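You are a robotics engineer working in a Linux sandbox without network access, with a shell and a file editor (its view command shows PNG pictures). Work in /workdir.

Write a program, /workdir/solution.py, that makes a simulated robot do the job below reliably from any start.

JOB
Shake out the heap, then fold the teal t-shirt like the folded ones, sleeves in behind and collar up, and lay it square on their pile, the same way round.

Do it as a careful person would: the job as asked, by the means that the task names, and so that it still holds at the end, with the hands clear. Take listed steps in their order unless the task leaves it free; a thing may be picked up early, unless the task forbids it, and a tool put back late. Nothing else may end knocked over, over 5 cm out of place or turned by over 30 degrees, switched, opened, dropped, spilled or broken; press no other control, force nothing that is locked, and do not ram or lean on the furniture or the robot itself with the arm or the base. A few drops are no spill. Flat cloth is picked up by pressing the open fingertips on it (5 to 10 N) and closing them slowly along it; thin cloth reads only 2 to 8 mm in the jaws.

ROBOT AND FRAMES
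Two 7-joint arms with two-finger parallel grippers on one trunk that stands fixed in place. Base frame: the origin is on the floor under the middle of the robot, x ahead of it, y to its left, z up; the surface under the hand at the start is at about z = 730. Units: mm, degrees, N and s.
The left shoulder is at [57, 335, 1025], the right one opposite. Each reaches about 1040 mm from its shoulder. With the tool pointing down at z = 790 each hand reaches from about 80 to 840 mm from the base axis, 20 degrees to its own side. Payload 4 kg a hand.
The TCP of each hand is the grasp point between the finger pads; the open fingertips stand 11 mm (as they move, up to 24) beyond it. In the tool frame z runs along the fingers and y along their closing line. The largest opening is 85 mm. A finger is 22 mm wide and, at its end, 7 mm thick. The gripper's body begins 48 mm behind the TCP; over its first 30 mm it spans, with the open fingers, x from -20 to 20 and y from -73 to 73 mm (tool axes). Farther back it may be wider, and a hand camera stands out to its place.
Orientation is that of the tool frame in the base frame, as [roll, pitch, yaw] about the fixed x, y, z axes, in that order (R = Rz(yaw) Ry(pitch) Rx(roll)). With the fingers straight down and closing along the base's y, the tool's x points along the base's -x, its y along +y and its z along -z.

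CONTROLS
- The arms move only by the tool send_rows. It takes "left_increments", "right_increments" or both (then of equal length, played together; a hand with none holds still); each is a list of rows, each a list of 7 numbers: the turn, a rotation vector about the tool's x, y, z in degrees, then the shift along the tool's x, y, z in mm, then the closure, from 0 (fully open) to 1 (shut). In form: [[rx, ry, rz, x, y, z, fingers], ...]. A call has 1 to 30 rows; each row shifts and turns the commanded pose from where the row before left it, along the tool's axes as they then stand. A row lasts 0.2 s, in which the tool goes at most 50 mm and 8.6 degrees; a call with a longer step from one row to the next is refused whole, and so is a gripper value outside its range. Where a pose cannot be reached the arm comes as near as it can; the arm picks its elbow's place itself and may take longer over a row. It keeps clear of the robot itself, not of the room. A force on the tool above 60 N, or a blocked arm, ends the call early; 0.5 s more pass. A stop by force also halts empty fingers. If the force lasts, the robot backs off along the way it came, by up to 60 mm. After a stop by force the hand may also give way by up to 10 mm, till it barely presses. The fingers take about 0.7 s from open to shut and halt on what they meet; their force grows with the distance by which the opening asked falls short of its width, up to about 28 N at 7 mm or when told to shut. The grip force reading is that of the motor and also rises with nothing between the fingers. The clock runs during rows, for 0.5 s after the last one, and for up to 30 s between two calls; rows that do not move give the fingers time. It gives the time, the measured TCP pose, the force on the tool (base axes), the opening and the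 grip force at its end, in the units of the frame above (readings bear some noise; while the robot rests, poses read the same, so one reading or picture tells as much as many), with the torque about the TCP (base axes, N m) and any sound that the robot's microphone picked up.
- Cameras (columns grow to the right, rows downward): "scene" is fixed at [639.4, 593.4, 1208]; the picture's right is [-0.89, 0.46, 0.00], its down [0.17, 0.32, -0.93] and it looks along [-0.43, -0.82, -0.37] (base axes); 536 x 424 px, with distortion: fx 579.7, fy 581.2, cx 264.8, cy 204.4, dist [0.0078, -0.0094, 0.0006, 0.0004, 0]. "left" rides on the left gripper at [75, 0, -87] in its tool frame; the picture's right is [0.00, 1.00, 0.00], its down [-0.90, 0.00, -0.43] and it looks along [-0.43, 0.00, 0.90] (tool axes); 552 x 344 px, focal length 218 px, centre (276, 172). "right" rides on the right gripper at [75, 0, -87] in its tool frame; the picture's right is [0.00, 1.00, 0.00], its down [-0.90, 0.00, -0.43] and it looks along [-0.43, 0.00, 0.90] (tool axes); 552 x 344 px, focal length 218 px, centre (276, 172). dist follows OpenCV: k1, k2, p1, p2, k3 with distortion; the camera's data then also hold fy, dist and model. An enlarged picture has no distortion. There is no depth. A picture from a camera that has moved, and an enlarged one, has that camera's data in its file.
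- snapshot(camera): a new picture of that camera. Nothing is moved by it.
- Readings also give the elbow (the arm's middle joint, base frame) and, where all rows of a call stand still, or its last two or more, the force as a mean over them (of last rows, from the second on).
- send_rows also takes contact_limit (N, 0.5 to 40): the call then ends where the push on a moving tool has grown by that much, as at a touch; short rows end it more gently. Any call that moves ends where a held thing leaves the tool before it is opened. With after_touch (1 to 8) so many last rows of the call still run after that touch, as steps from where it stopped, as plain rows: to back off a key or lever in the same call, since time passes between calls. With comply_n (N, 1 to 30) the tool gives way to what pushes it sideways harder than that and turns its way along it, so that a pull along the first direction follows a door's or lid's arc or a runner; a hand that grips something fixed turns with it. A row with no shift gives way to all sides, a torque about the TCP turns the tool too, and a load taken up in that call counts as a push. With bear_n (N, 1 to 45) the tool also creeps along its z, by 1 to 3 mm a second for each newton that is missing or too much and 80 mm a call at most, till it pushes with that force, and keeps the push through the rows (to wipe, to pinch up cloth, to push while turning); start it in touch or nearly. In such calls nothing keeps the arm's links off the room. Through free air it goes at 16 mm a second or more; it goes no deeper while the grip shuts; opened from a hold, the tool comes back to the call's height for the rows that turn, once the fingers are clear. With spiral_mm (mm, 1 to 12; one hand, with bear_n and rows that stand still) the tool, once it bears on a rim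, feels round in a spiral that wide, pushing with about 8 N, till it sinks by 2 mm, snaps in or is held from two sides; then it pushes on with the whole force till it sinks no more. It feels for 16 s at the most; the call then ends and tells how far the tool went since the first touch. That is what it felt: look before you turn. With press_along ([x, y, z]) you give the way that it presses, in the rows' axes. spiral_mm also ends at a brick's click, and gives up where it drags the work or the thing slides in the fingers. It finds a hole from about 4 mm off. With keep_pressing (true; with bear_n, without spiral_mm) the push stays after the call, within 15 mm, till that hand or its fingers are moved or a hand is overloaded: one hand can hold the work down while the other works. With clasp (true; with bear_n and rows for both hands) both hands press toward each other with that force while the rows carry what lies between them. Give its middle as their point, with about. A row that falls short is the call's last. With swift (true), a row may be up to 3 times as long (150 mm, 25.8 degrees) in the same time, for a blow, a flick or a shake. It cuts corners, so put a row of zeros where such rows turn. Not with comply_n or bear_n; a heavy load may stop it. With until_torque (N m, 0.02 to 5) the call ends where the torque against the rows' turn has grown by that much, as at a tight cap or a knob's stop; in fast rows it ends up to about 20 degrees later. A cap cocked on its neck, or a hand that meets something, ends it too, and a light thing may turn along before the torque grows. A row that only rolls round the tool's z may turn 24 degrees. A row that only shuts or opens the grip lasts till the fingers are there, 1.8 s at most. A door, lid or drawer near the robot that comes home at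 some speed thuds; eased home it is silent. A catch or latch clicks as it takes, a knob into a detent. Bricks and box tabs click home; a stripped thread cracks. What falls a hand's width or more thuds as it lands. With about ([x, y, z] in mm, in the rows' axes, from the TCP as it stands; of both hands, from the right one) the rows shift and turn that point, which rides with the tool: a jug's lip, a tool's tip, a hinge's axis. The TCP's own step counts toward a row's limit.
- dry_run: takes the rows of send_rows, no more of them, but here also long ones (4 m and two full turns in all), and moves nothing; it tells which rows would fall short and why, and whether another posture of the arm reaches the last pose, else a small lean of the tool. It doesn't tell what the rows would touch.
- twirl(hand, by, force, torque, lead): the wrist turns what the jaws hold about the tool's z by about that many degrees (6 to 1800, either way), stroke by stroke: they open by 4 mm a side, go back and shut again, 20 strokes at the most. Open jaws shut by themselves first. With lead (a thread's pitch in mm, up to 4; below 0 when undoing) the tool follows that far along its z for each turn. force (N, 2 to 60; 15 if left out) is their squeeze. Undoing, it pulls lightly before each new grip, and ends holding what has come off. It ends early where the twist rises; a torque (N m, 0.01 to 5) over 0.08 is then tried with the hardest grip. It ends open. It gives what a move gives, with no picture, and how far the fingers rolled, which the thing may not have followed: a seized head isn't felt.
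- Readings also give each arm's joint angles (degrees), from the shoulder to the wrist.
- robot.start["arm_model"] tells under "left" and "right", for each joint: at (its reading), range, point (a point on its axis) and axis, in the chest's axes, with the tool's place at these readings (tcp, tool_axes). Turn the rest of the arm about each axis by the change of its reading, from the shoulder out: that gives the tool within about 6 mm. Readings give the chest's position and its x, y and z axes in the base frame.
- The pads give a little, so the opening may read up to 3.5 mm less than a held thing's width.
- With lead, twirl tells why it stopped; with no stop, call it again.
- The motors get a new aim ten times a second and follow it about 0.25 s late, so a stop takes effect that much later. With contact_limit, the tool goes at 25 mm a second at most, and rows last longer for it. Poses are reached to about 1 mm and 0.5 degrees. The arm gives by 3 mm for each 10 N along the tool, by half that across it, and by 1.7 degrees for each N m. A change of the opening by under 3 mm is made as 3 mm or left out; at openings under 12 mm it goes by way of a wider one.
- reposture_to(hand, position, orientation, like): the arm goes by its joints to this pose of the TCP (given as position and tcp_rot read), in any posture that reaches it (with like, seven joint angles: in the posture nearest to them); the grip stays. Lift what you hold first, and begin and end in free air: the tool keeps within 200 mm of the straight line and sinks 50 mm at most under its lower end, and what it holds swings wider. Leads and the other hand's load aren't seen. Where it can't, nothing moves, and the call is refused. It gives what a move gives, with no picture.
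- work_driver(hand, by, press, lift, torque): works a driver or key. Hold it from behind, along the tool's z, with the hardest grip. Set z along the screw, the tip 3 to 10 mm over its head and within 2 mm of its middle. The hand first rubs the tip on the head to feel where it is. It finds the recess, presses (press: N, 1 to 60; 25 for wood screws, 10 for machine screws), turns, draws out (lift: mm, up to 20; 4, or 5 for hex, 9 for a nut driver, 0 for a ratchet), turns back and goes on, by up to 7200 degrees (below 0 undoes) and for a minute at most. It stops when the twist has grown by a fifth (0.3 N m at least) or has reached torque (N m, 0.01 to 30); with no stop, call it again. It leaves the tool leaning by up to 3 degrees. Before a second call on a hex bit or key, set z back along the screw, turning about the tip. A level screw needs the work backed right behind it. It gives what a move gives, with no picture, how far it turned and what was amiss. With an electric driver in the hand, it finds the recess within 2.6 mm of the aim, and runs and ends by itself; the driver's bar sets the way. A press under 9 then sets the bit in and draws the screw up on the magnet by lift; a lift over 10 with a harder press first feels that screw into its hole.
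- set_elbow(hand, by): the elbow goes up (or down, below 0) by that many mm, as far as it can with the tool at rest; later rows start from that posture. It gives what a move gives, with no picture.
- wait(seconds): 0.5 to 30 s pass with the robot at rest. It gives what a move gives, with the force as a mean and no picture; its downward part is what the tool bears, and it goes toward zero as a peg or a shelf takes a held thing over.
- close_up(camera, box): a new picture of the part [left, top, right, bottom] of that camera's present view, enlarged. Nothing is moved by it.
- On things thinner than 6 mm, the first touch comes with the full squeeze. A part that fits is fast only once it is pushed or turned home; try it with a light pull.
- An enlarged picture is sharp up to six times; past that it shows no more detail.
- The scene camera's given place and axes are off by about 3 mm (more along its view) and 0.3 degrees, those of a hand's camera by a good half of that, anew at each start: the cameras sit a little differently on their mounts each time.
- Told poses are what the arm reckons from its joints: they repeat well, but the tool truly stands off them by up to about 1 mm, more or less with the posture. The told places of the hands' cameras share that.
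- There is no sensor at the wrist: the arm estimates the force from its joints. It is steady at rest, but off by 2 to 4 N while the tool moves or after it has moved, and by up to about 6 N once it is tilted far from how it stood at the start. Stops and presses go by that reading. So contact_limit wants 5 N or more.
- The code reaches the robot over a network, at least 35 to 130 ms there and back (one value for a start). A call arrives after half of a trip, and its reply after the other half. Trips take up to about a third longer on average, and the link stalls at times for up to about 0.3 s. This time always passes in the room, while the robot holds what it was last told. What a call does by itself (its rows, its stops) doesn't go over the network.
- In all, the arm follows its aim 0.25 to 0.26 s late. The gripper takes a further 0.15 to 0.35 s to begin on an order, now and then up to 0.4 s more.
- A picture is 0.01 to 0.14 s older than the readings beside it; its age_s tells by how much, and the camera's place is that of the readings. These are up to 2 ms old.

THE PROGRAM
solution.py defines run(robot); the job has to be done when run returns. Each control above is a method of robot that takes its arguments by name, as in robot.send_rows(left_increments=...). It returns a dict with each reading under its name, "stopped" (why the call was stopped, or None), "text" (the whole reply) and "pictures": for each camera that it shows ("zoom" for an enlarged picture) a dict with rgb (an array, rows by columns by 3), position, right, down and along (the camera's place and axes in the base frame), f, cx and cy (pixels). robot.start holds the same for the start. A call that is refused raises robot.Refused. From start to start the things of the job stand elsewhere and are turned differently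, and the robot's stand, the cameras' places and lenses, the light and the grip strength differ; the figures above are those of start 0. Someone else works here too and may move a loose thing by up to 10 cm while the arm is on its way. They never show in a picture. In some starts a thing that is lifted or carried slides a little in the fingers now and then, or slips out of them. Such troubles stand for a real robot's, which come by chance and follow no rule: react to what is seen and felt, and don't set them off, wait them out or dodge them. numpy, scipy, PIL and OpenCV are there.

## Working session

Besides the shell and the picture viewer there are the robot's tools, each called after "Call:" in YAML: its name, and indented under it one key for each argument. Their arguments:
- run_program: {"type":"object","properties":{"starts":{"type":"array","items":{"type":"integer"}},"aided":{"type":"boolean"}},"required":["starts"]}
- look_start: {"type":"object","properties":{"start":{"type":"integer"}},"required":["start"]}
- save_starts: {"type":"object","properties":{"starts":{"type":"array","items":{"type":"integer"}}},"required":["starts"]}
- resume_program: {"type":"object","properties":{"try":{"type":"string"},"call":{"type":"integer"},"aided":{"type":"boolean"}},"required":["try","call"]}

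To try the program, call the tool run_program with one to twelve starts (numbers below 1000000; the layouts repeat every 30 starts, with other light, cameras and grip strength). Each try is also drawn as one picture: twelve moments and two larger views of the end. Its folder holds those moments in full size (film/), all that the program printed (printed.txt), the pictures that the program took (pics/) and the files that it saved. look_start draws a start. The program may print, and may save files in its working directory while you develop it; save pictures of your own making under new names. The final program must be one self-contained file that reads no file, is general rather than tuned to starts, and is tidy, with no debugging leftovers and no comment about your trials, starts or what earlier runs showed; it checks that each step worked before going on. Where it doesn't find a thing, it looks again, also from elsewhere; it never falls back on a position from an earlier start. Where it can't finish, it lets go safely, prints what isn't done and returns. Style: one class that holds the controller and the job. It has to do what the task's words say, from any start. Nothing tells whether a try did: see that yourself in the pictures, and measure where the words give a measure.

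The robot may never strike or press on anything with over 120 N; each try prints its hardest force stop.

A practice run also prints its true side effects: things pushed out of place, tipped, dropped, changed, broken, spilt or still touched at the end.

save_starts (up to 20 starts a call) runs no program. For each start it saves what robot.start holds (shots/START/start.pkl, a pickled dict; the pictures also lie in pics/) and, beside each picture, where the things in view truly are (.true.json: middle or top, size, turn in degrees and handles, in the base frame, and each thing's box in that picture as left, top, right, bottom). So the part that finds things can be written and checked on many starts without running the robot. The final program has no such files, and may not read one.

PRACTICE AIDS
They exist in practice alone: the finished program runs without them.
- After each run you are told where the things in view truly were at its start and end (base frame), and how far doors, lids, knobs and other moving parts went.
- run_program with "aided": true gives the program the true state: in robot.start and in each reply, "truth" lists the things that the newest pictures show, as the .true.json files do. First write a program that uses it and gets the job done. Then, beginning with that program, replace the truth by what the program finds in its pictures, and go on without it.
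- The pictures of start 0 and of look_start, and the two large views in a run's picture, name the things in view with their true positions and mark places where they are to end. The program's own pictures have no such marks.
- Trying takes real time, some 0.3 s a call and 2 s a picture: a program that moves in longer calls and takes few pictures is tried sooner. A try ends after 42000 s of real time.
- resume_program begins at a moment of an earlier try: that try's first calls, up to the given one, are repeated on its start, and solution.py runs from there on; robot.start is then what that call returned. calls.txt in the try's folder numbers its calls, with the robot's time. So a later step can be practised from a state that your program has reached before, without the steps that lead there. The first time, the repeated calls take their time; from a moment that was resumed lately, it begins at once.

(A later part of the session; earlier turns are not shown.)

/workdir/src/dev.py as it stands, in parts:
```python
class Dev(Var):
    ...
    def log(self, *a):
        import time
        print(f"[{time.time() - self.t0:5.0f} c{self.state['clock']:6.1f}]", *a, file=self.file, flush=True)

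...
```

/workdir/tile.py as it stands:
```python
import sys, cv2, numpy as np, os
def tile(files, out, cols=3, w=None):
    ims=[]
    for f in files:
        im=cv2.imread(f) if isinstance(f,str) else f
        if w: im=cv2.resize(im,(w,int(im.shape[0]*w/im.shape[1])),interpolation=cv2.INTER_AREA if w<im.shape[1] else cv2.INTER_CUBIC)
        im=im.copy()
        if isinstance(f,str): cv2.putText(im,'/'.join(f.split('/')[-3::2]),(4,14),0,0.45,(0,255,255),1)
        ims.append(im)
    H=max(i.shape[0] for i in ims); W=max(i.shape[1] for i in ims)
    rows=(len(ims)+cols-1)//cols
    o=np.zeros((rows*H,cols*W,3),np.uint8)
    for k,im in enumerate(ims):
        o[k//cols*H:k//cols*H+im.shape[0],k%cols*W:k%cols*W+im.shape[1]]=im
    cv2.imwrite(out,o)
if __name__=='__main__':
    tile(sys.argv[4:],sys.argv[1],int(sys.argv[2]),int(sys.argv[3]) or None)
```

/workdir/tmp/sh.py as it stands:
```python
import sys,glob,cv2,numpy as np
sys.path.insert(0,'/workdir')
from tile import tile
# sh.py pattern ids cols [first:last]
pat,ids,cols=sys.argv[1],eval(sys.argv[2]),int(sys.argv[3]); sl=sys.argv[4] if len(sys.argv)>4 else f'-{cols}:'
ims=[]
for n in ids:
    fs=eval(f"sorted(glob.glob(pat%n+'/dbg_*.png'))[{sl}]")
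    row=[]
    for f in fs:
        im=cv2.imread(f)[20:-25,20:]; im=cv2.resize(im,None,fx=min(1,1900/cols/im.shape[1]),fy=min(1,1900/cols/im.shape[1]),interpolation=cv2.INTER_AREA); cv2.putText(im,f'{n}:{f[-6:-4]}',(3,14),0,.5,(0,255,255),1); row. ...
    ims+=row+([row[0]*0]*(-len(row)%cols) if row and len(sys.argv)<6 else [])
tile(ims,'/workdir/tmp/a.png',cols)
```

```bash
cd /workdir; cat > tmp/seq.py <<'E'
import sys,glob,re
for d in sorted(glob.glob(sys.argv[1]),key=lambda d:int(re.findall(r'\d+',d)[-1])):
    out=[]
    for l in open(d+'/log.txt',errors='ignore'):
        m=re.match(r'\[ *(\d+) c *([\d.]+)\] (>>|XX) (\w+) ?(.*)',l)
        if m and m[4]!='pinch':
            n=re.sub('hang_and_|lay_by_|fold_','',m[4])
            if m[3]=='XX':
                if not out[-1].startswith('!'): out.append('!'+m[5][13:50])
            else: out.append(n)
        m=re.match(r'\[ *(\d+) c *([\d.]+)\]',l); last=m.groups() if m else last
    print(d.split('/')[-1],last,' '.join(out))
E
python3 tmp/seq.py "runs/008_*"; cut -c1-250 runs/008_start14/log.txt | sed 's/ el[-0-9,]*//g; s/ q[-0-9,]*//g' | head -90
```

```text
008_start4 ('6381', '197.4') diagonal trail trail lay shake_out corners lay first_side shake_out corners lay
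008_start7 ('7287', '189.8') diagonal trail trail lay shake_out diagonal trail trail lay
008_start8 ('7418', '201.6') diagonal trail trail lay shake_out diagonal trail trail lay
008_start11 ('6881', '210.2') diagonal trail trail lay shake_out corners lay first_side shake_out corners lay
008_start13 ('6642', '181.6') diagonal trail trail lay shake_out diagonal trail trail lay
008_start14 ('6217', '201.2') diagonal trail trail lay shake_out corners lay first_side shake_out corners lay
008_start16 ('6519', '205.6') diagonal trail trail lay shake_out corners lay first_side shake_out corners lay
008_start17 ('7576', '204.6') diagonal trail trail lay shake_out corners diagonal trail trail lay
008_start18 ('7320', '203.3') diagonal trail trail lay shake_out diagonal trail trail lay
008_start21 ('7406', '197.2') diagonal trail trail lay shake_out diagonal trail trail lay
008_start23 ('7824', '224.9') diagonal trail trail lay shake_out corners diagonal trail trail lay
008_start25 ('6585', '195.6') diagonal trail trail lay shake_out corners lay first_side over
[    0 c   0.0] choices {'LIFT': 230, 'RIM': -10, 'APEX': 250}
[   18 c   7.9] went right | l 485,245,1046 e0,-0,0 F0,-0,-0 w85.2 g0 | r 411,-179,1340 e0,-0,-0 F-1,1,-0 w85.2 g0
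[   44 c  16.7] went left | l 410,179,1339 e-0,-0,-0 F-0,1,-1 w85.2 g0 | r 411,-179,1340 e0,-0,-0 F-0,2,-1 w85.2 g0
[   49 c  16.7]    truth {'centre': [430.0, 53.0, 774.0], 'corners': [[340.0, 124.0, 733.0], [364.0, -92.0, 737.0], [538.0, -19.0, 740.0], [493.0, 128.0, 791.0]], 'top_z': 874.0, 'own_corners': [[336.0, 45.0, 733.0], [440.0, 71.0, 732.0], [349.0, -72
[   49 c  16.7] >> lay_by_diagonal 
[   54 c  19.0] went left | l 410,378,1340 e-0,-0,-0 F0,1,0 w85.2 g0 | r 411,-179,1340 e0,0,-0 F0,1,-0 w85.2 g0
[   54 c  19.0] >> pinch ({'right': ((370-60j), (61))},)
[   64 c  22.1] went right | l 410,378,1340 e0,-0,0 F0,1,1 w85.2 g0 | r 370,-60,910 e-0,-0,-0 F1,2,-0 w85.2 g0
[   97 c  23.4] sent 4 | l 410,380,1340 e-0,1,-0 F-1,0,1 w85.2 g0 | r 370,-60,763 e-0,-0,0 F0,0,1 w39.9 g0
[  344 c  26.9] sent 8 bear_n | l 410,380,1340 e-0,0,0 F-1,0,1 w85.2 g0 | r 372,-60,758 e2,1,-5 F0,-0,8 w2.7 g30
[  344 c  26.9] >> hang_and_trail (86,)
[  702 c  35.0] sent 28 | l 409,379,1340 e0,-1,0 F-1,1,-0 w85.2 g0 | r 328,-391,837 e-2,-1,-3 F2,3,-0 w2.7 g29
[  705 c  35.0] >> pinch ({'right': ((710+118j), (56))},)
[  790 c  37.3] sent 7 | l 410,379,1340 e0,-1,0 F-1,1,-0 w85.2 g0 | r 331,-390,977 e1,-0,1 F-2,1,-2 w39.6 g0
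[  801 c  42.1] went right | l 410,379,1340 e0,-0,0 F-1,1,-0 w85.2 g0 | r 705,113,909 e0,1,0 F-0,2,-0 w39.6 g0
[  821 c  43.5] sent 4 | l 409,380,1340 e-0,0,-0 F0,1,0 w85.2 g0 | r 706,112,762 e-1,-0,0 F-1,2,-0 w39.6 g0
[ 1238 c  50.6] sent 8 bear_n | l 409,380,1340 e0,-0,0 F0,1,0 w85.2 g0 | r 709,117,758 e3,5,-4 F-2,2,8 w5.7 g3
[ 1345 c  52.6] sent 5 bear_n | l 409,380,1340 e0,0,0 F0,1,-0 w85.2 g0 | r 710,117,758 e0,-0,-0 F-2,1,9 w4.5 g11
[ 1345 c  52.6] >> hang_and_trail (206,)
[ 1630 c  59.5] sent 27 | l 410,380,1340 e1,0,-0 F0,1,-1 w85.2 g0 | r 330,-392,953 e-0,-2,-7 F1,2,-0 w4.5 g11
[ 1634 c  59.5] >> pinch ({'left': ((626+94j), (56))}, (56), [((450+0j), 100, 700)])
[ 1854 c  64.3] went left | l 626,94,910 e0,0,0 F-0,-0,1 w85.2 g0 | r 330,-392,953 e0,-2,-7 F-1,3,-0 w4.5 g11
[ 1925 c  65.8] sent 4 | l 625,94,763 e-1,0,0 F-0,-0,2 w40.5 g0 | r 330,-390,960 e-0,0,0 F-1,0,-1 w4.5 g12
[ 2141 c  69.9] sent 8 bear_n | l 626,93,757 e2,-1,-6 F-2,1,8 w2.1 g32 | r 330,-390,960 e-0,0,0 F-1,0,-0 w4.5 g11
[ 2141 c  69.9] >> hang_and_lay ((400-405j), 100, 440, (645), 800)
[ 2270 c  72.5] sent 7 | l 635,371,1204 e1,1,-5 F1,-0,-1 w2.1 g32 | r 741,-267,1207 e0,-2,-0 F-1,3,-1 w4.5 g11
[ 2437 c  76.2] sent 8 contact_limit | l 622,443,1208 e1,-3,-1 F0,-4,-1 w2.1 g33 | r 753,-336,1207 e0,5,-0 F-2,7,-2 w4.5 g12
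[ 2757 c  84.0] sent 25 | l 261,388,903 e1,6,-0 F-0,1,0 w39.9 g0 | r 400,-410,904 e1,-5,1 F-1,2,0 w40.5 g0
[ 2798 c  87.3] went right | l 261,388,903 e0,6,-0 F-0,-0,0 w39.9 g0 | r 410,-179,1340 e-0,0,0 F-1,2,-0 w40.5 g0
[ 2831 c  92.4] went left | l 411,179,1340 e0,-0,1 F0,0,-1 w39.9 g0 | r 411,-179,1340 e-0,0,0 F-1,0,-0 w40.5 g0
[ 2835 c  93.8] sent 2 | l 411,180,1339 e-0,1,-0 F-0,0,-1 w84.9 g0 | r 411,-179,1340 e-0,0,0 F-1,0,-1 w85.2 g0
[ 2838 c  93.8]    truth {'centre': [452.0, -112.0, 739.0], 'corners': [[170.0, 95.0, 732.0], [400.0, -444.0, 743.0], [707.0, -146.0, 732.0], [628.0, 187.0, 739.0]], 'top_z': 779.0, 'own_corners': [[485.0, -9.0, 731.0], [206.0, 102.0, 752.0], [646.0,
[ 2838 c  93.8] >> shake_out 
[ 2838 c  93.8]    misfit (417-80j) -24 within12 0.37 within25 0.46 max 201 beyond 16 up False
[ 2838 c  93.8] >> lay_by_corners 
[ 2838 c  93.8] >> pinch ({'left': ((622+158j), (68)), 'right': ((396-414j), (68))}, (68), [((320-53j), 90, 710), ((800-53j), 90, 710)])
[ 2885 c  99.6] went right | l 410,180,1339 e-0,0,-0 F-0,1,-0 w84.9 g0 | r 395,-414,910 e-1,-1,-0 F1,0,-0 w85.2 g0
[ 2939 c 105.1] went left | l 622,158,910 e-0,-0,-0 F-1,1,1 w84.9 g0 | r 396,-414,910 e-0,-0,-0 F-1,1,-1 w85.2 g0
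[ 2974 c 106.5] sent 4 | l 622,159,763 e-0,1,0 F0,-0,0 w39.9 g0 | r 397,-413,763 e1,1,0 F-1,-0,-0 w39.9 g0
[ 3390 c 114.2] sent 8 bear_n | l 623,159,756 e1,-0,-7 F-2,0,8 w4.5 g5 | r 397,-413,759 e-0,-1,-4 F1,1,8 w6.3 g10
[ 3792 c 120.5] sent 5 bear_n | l 623,159,756 e-0,-0,-0 F-1,1,8 w3.3 g36 | r 398,-413,758 e1,-0,-1 F0,-0,8 w6.3 g13
[ 3792 c 120.5] >> hang_and_lay ((320-408j), 90, 480, 614, 710)
[ 3993 c 124.3] sent 7 | l 718,255,1241 e-1,-1,-6 F-0,1,-0 w3.3 g36 | r 720,-361,1242 e1,-1,-5 F-1,2,-2 w6.0 g12
[ 4119 c 127.0] sent 5 contact_limit | l 719,301,1247 e0,-1,-1 F-1,-2,-1 w3.3 g36 | r 719,-406,1248 e0,1,1 F-0,6,-2 w6.0 g12
[ 4466 c 135.3] sent 26 | l 319,302,942 e-1,0,3 F-0,-0,0 w40.5 g0 | r 320,-409,900 e1,-1,-3 F-0,1,-1 w39.9 g0
[ 4478 c 140.2] went left | l 411,179,1340 e0,0,-0 F0,0,-0 w40.5 g0 | r 321,-409,900 e1,-1,-3 F-0,1,-0 w39.9 g0
[ 4493 c 146.3] went right | l 411,179,1339 e0,0,-0 F-1,2,0 w40.5 g0 | r 411,-180,1340 e-0,-1,-0 F-1,1,-1 w39.9 g0
[ 4496 c 147.7] sent 2 | l 410,178,1340 e-0,-1,1 F0,1,0 w85.2 g0 | r 412,-179,1340 e1,0,-0 F-1,1,0 w84.9 g0
[ 4500 c 147.7]    truth {'centre': [451.0, -91.0, 736.0], 'corners': [[284.0, 237.0, 732.0], [296.0, -415.0, 749.0], [769.0, -306.0, 732.0], [744.0, 154.0, 732.0]], 'top_z': 760.0, 'own_corners': [[769.0, -306.0, 732.0], [738.0, 129.0, 731.0], [328.
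[ 4500 c 147.7] >> fold_first_side 
[ 4500 c 147.7]    misfit (408-88j) -178 within12 0.58 within25 0.66 max 147 beyond 21 up False
[ 4500 c 147.7] >> shake_out 
[ 4500 c 147.7]    misfit (408-88j) -178 within12 0.58 within25 0.66 max 147 beyond 21 up False
[ 4500 c 147.7] >> lay_by_corners 
[ 4500 c 147.7] >> pinch ({'left': ((310+232j), (166)), 'right': ((738+128j), (192))}, (166), [((286-157j), 101, 510), ((931-157j), 101, 510)])
[ 4511 c 152.6] went left | l 310,232,909 e-0,-0,-1 F-0,-0,0 w85.2 g0 | r 412,-179,1340 e1,0,-0 F-1,1,-1 w84.9 g0
[ 4531 c 161.1] went right | l 310,232,910 e0,-0,-0 F-0,-0,0 w85.2 g0 | r 729,125,908 e0,-0,-0 F-1,2,-3 w84.9 g0
[ 4577 c 163.2] sent 4 | l 309,231,763 e-1,-1,0 F-1,0,-0 w40.5 g0 | r 730,127,763 e-0,1,1 F-1,2,0 w40.5 g0
[ 5330 c 171.6] sent 9 bear_n | l 310,232,758 e0,0,-5 F-0,1,10 w3.9 g36 | r 738,128,757 e8,2,-6 F-3,0,7 w4.5 g8
[ 5442 c 173.5] sent 5 bear_n | l 310,232,758 e0,0,0 F-0,1,10 w3.9 g36 | r 737,128,757 e-0,-0,0 F-1,2,8 w3.6 g36
[ 5442 c 173.5] >> hang_and_lay ((335-408j), 101, 645, 447, 510)
[ 5687 c 177.2] sent 10 | l 727,163,1401 e1,-1,-4 F-1,2,-1 w3.3 g36 | r 816,-281,1394 e7,0,-9 F-2,2,-2 w3.6 g36
[ 5780 c 179.1] sent 4 contact_limit | l 720,194,1406 e-0,-0,1 F-0,0,-0 w3.3 g36 | r 815,-311,1401 e0,1,-1 F-2,4,-0 w3.6 g36
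[ 6159 c 187.7] sent 27 | l 241,93,901 e3,0,-2 F1,0,-0 w39.9 g0 | r 334,-407,903 e-0,1,0 F-1,2,-1 w40.5 g0
[ 6185 c 191.4] went left | l 411,179,1340 e-0,-0,0 F1,0,-0 w39.9 g0 | r 335,-407,903 e-0,1,0 F-1,2,-1 w40.5 g0
[ 6206 c 199.6] went right | l 411,179,1339 e0,-0,-1 F0,2,-1 w39.9 g0 | r 411,-179,1340 e-0,-0,1 F1,1,-2 w40.5 g0
[ 6212 c 201.2] sent 2 | l 411,179,1340 e0,-0,0 F-0,2,-2 w85.2 g0 | r 411,-179,1340 e0,0,-0 F-2,2,-0 w84.9 g0
[ 6217 c 201.2]    truth {'centre': [525.0, -87.0, 736.0], 'corners': [[231.0, 100.0, 747.0], [332.0, -436.0, 734.0], [709.0, -447.0, 732.0], [863.0, 69.0, 741.0]], 'top_z': 770.0, 'own_corners': [[709.0, -447.0, 732.0], [352.0, -410.0, 735.0], [233.
[ 6217 c 201.2] Traceback (most recent call last):
  File "solution.py", line 897, in run
    job.work()
    ~~~~~~~~^^
  File "solution.py", line 728, in work
    self.look()
    ~~~~~~~~~^^
  File "solution.py", line 890, in look
    raise TimeoutError
TimeoutError

[ 6217 c 201.2] end
```

```bash
cd /workdir; python3 tmp/sh.py runs/008_start%d "[4,11,14,16,25]" 3 "-3:"; python3 -c "
import cv2;print(cv2.imread('tmp/a.png').shape)"
```

```text
(1965, 1899, 3)
```

View /workdir/tmp/a.png

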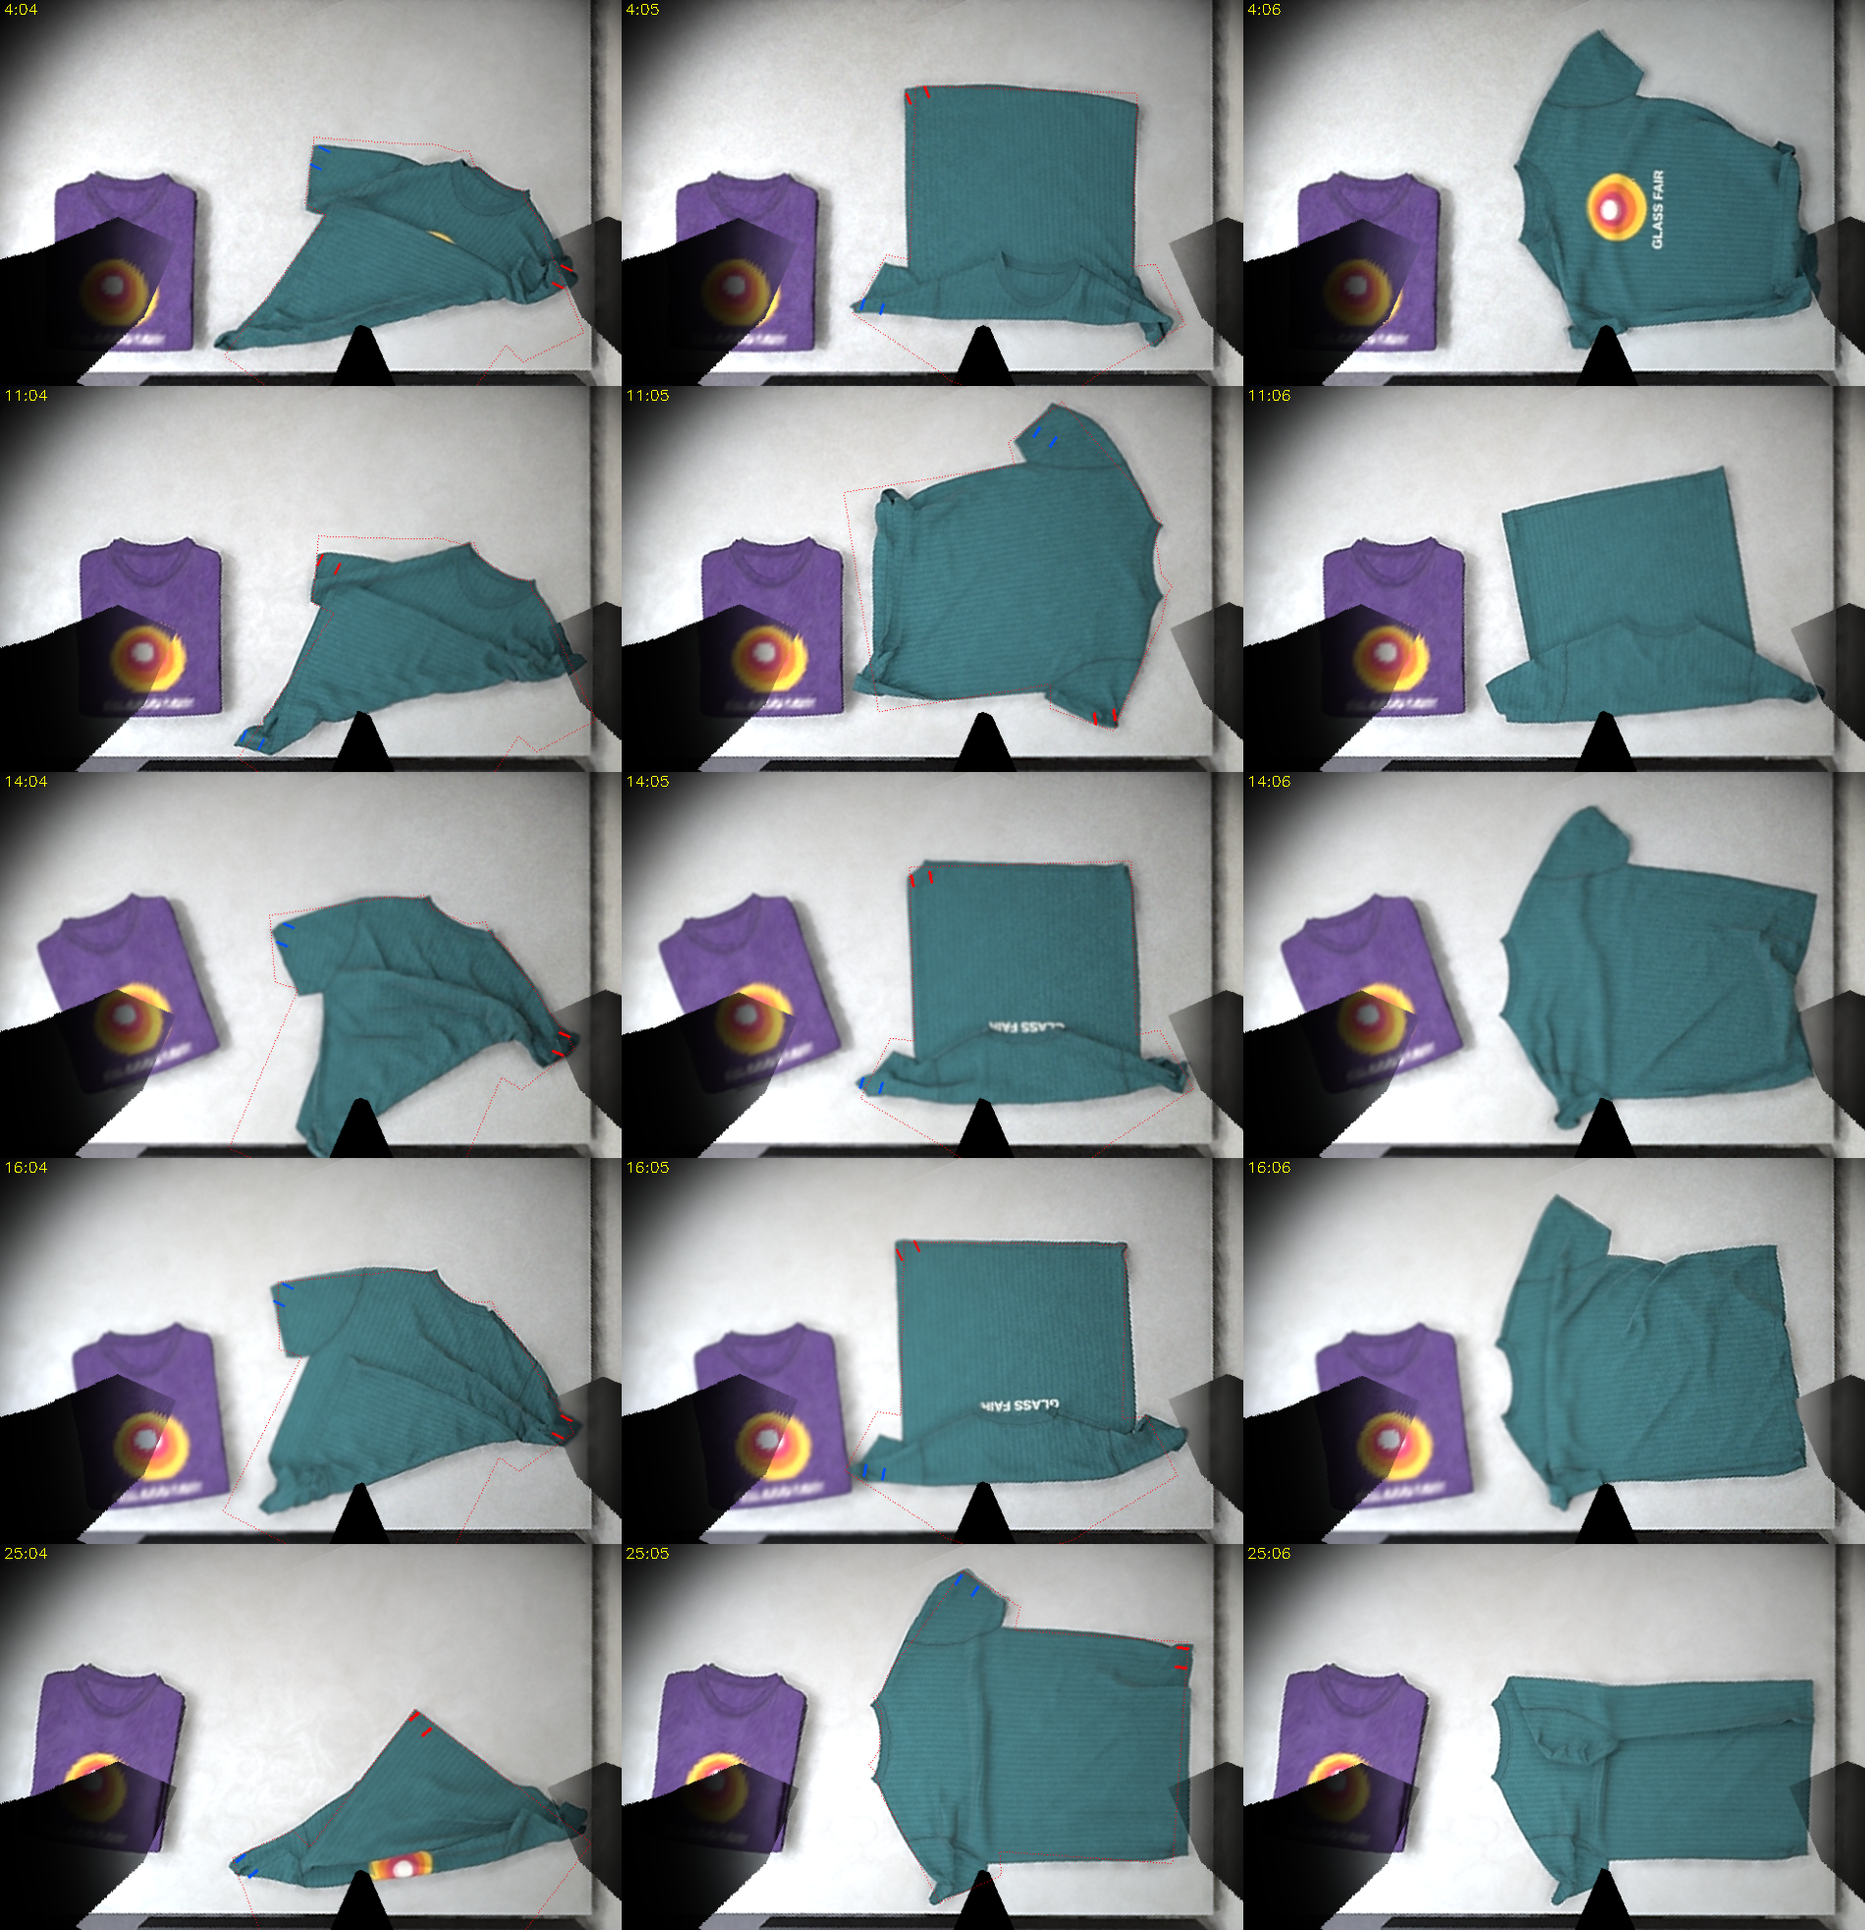

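```bash
cd /workdir; ls runs/008_start25/pics | grep png | tr '\n' ' '; ls runs/008_start14/pics | grep png | tail -5| tr '\n' ' '; ls runs/008_start25/film; python3 - <<'E'
import cv2,glob
from tile import tile
ims=[]
for n in (14,16,4,25):
    f=sorted(glob.glob(f'runs/008_start{n}/pics/*_right.png'))[-1]; im=cv2.imread(f)[20:250,100:480]
    im=cv2.convertScaleAbs(im,alpha=1.7,beta=-20); ims.append(cv2.resize(im,None,fx=2.5,fy=2.5,interpolation=cv2.INTER_CUBIC))
tile(ims,'tmp/a.png',2)
E
```

```text
000_left.png 000_right.png 000_scene.png 005_left.png 006_right.png 007_scene.png 017_left.png 026_left.png 042_left.png 043_right.png 044_scene.png 059_left.png 060_right.png 061_scene.png 068_right.png 069_left.png 071_right.png 072_left.png 074_right.png 075_left.png 076_scene.png 082_left.png 083_right.png 084_scene.png 061_right.png 062_scene.png 078_left.png 079_right.png 080_scene.png 00_0s.png
01_16s.png
02_31s.png
03_48s.png
04_65s.png
05_87s.png
06_104s.png
07_128s.png
08_154s.png
09_166s.png
10_193s.png
11_196s.png
```

View /workdir/tmp/a.png

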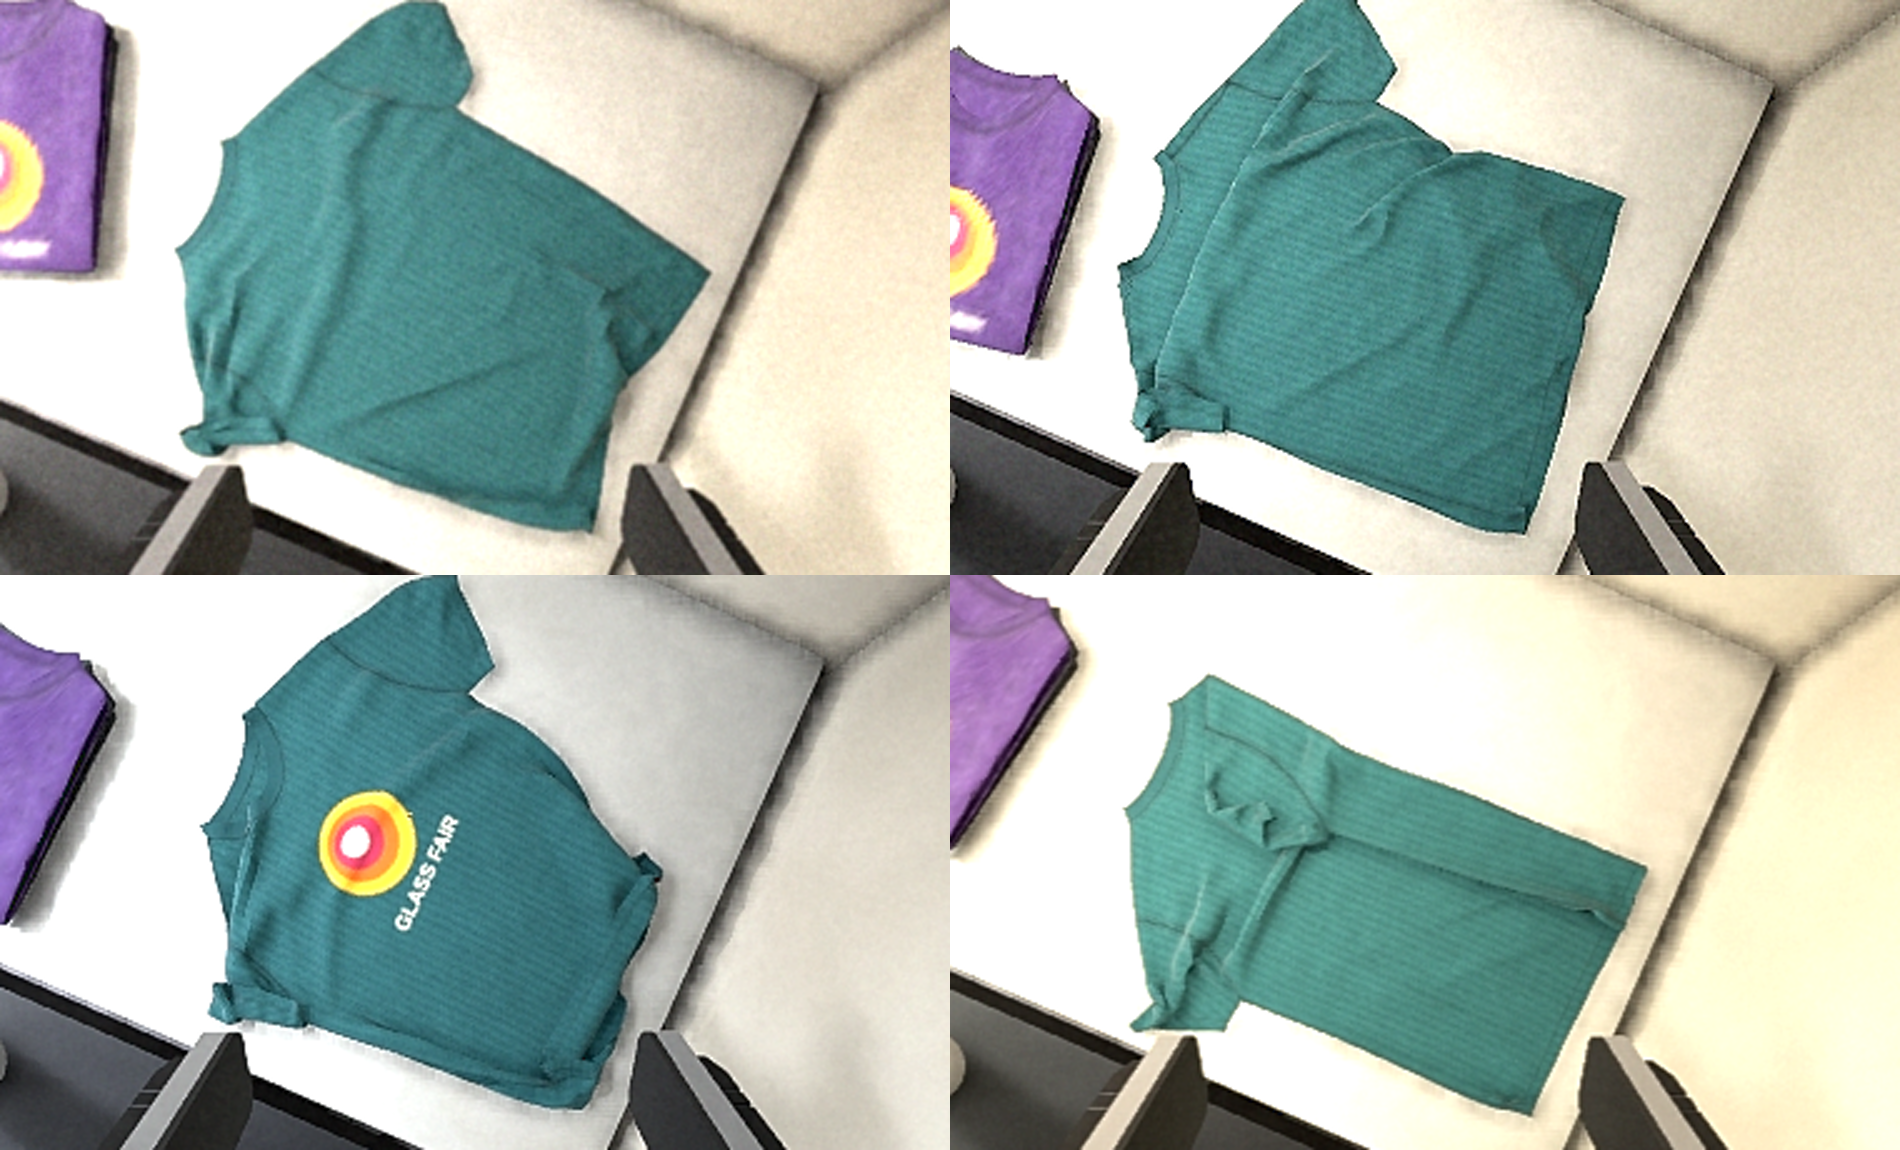

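View /workdir/runs/008_start25/film.png

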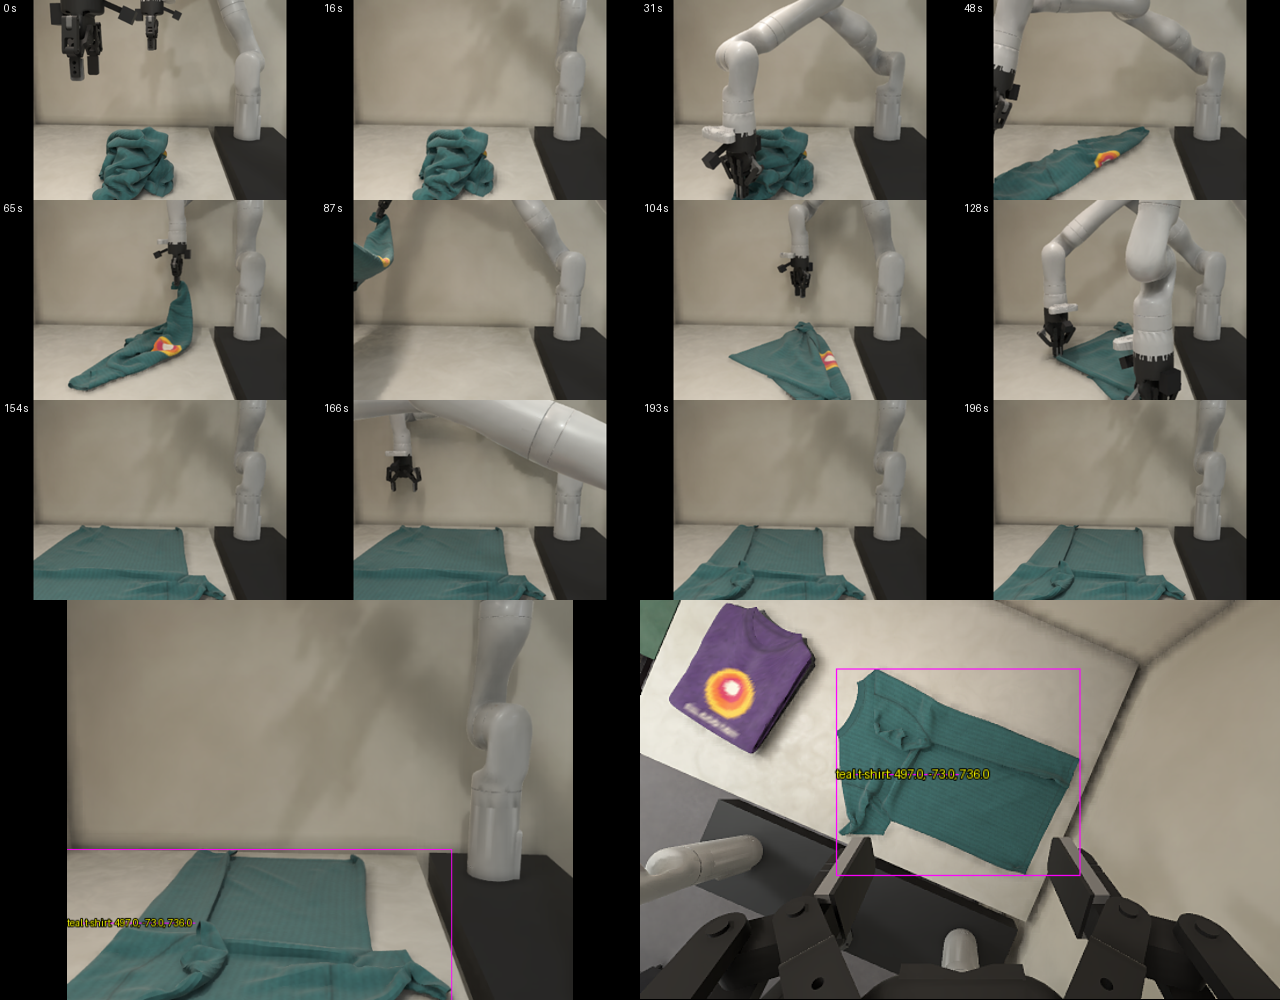

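```bash
cd /workdir; python3 tmp/sh.py runs/008_start%d "[7,8,13,17,18,21,23]" 6 "1:7"; cp tmp/a.png tmp/b.png; python3 tile.py tmp/c.png 3 630 runs/008_start25/pics/0{68_right,71_right,74_right,69_left,72_left,75_left}.png; for n in 7 8 13 17 18 21 23; do grep -a "misfit\|hang_and_lay" runs/008_start$n/log.txt | uniq | cut -c15-130| tr '\n' ' '; echo; done
```

```text
] >> hang_and_lay ((400-405j), 100, 440, (686), 800) ]    misfit (209-121j) 142 within12 0.24 within25 0.26 max 219 beyond 10 up False ] >> hang_and_lay ((400-405j), 100, 440, (676), 800) 
] >> hang_and_lay ((400-405j), 100, 440, (639), 800) ]    misfit (433-69j) -28 within12 0.22 within25 0.30 max 192 beyond 70 up False ] >> hang_and_lay ((400-405j), 100, 440, (643), 800) 
] >> hang_and_lay ((400-405j), 100, 440, (639), 800) ]    misfit (440-27j) 51 within12 0.18 within25 0.24 max 210 beyond 25 up False ] >> hang_and_lay ((400-405j), 100, 440, (682), 800) 
] >> hang_and_lay ((400-405j), 100, 440, (628), 800) ]    misfit (529-65j) -82 within12 0.27 within25 0.30 max 439 beyond 124 up False ] >> hang_and_lay ((400-405j), 100, 440, (657), 800) 
] >> hang_and_lay ((400-405j), 100, 440, (674), 800) ]    misfit (521-40j) -83 within12 0.21 within25 0.27 max 224 beyond 134 up False ] >> hang_and_lay ((400-405j), 100, 440, (720), 800) 
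] >> hang_and_lay ((400-405j), 100, 440, (625), 800) ]    misfit (527-5j) 100 within12 0.21 within25 0.26 max 285 beyond 121 up False ] >> hang_and_lay ((400-405j), 100, 440, (666), 800) 
] >> hang_and_lay ((400-405j), 100, 440, (652), 800) ]    misfit (339+91j) 114 within12 0.28 within25 0.34 max 180 beyond 146 up False ] >> hang_and_lay ((400-405j), 100, 440, (618), 800) 
```

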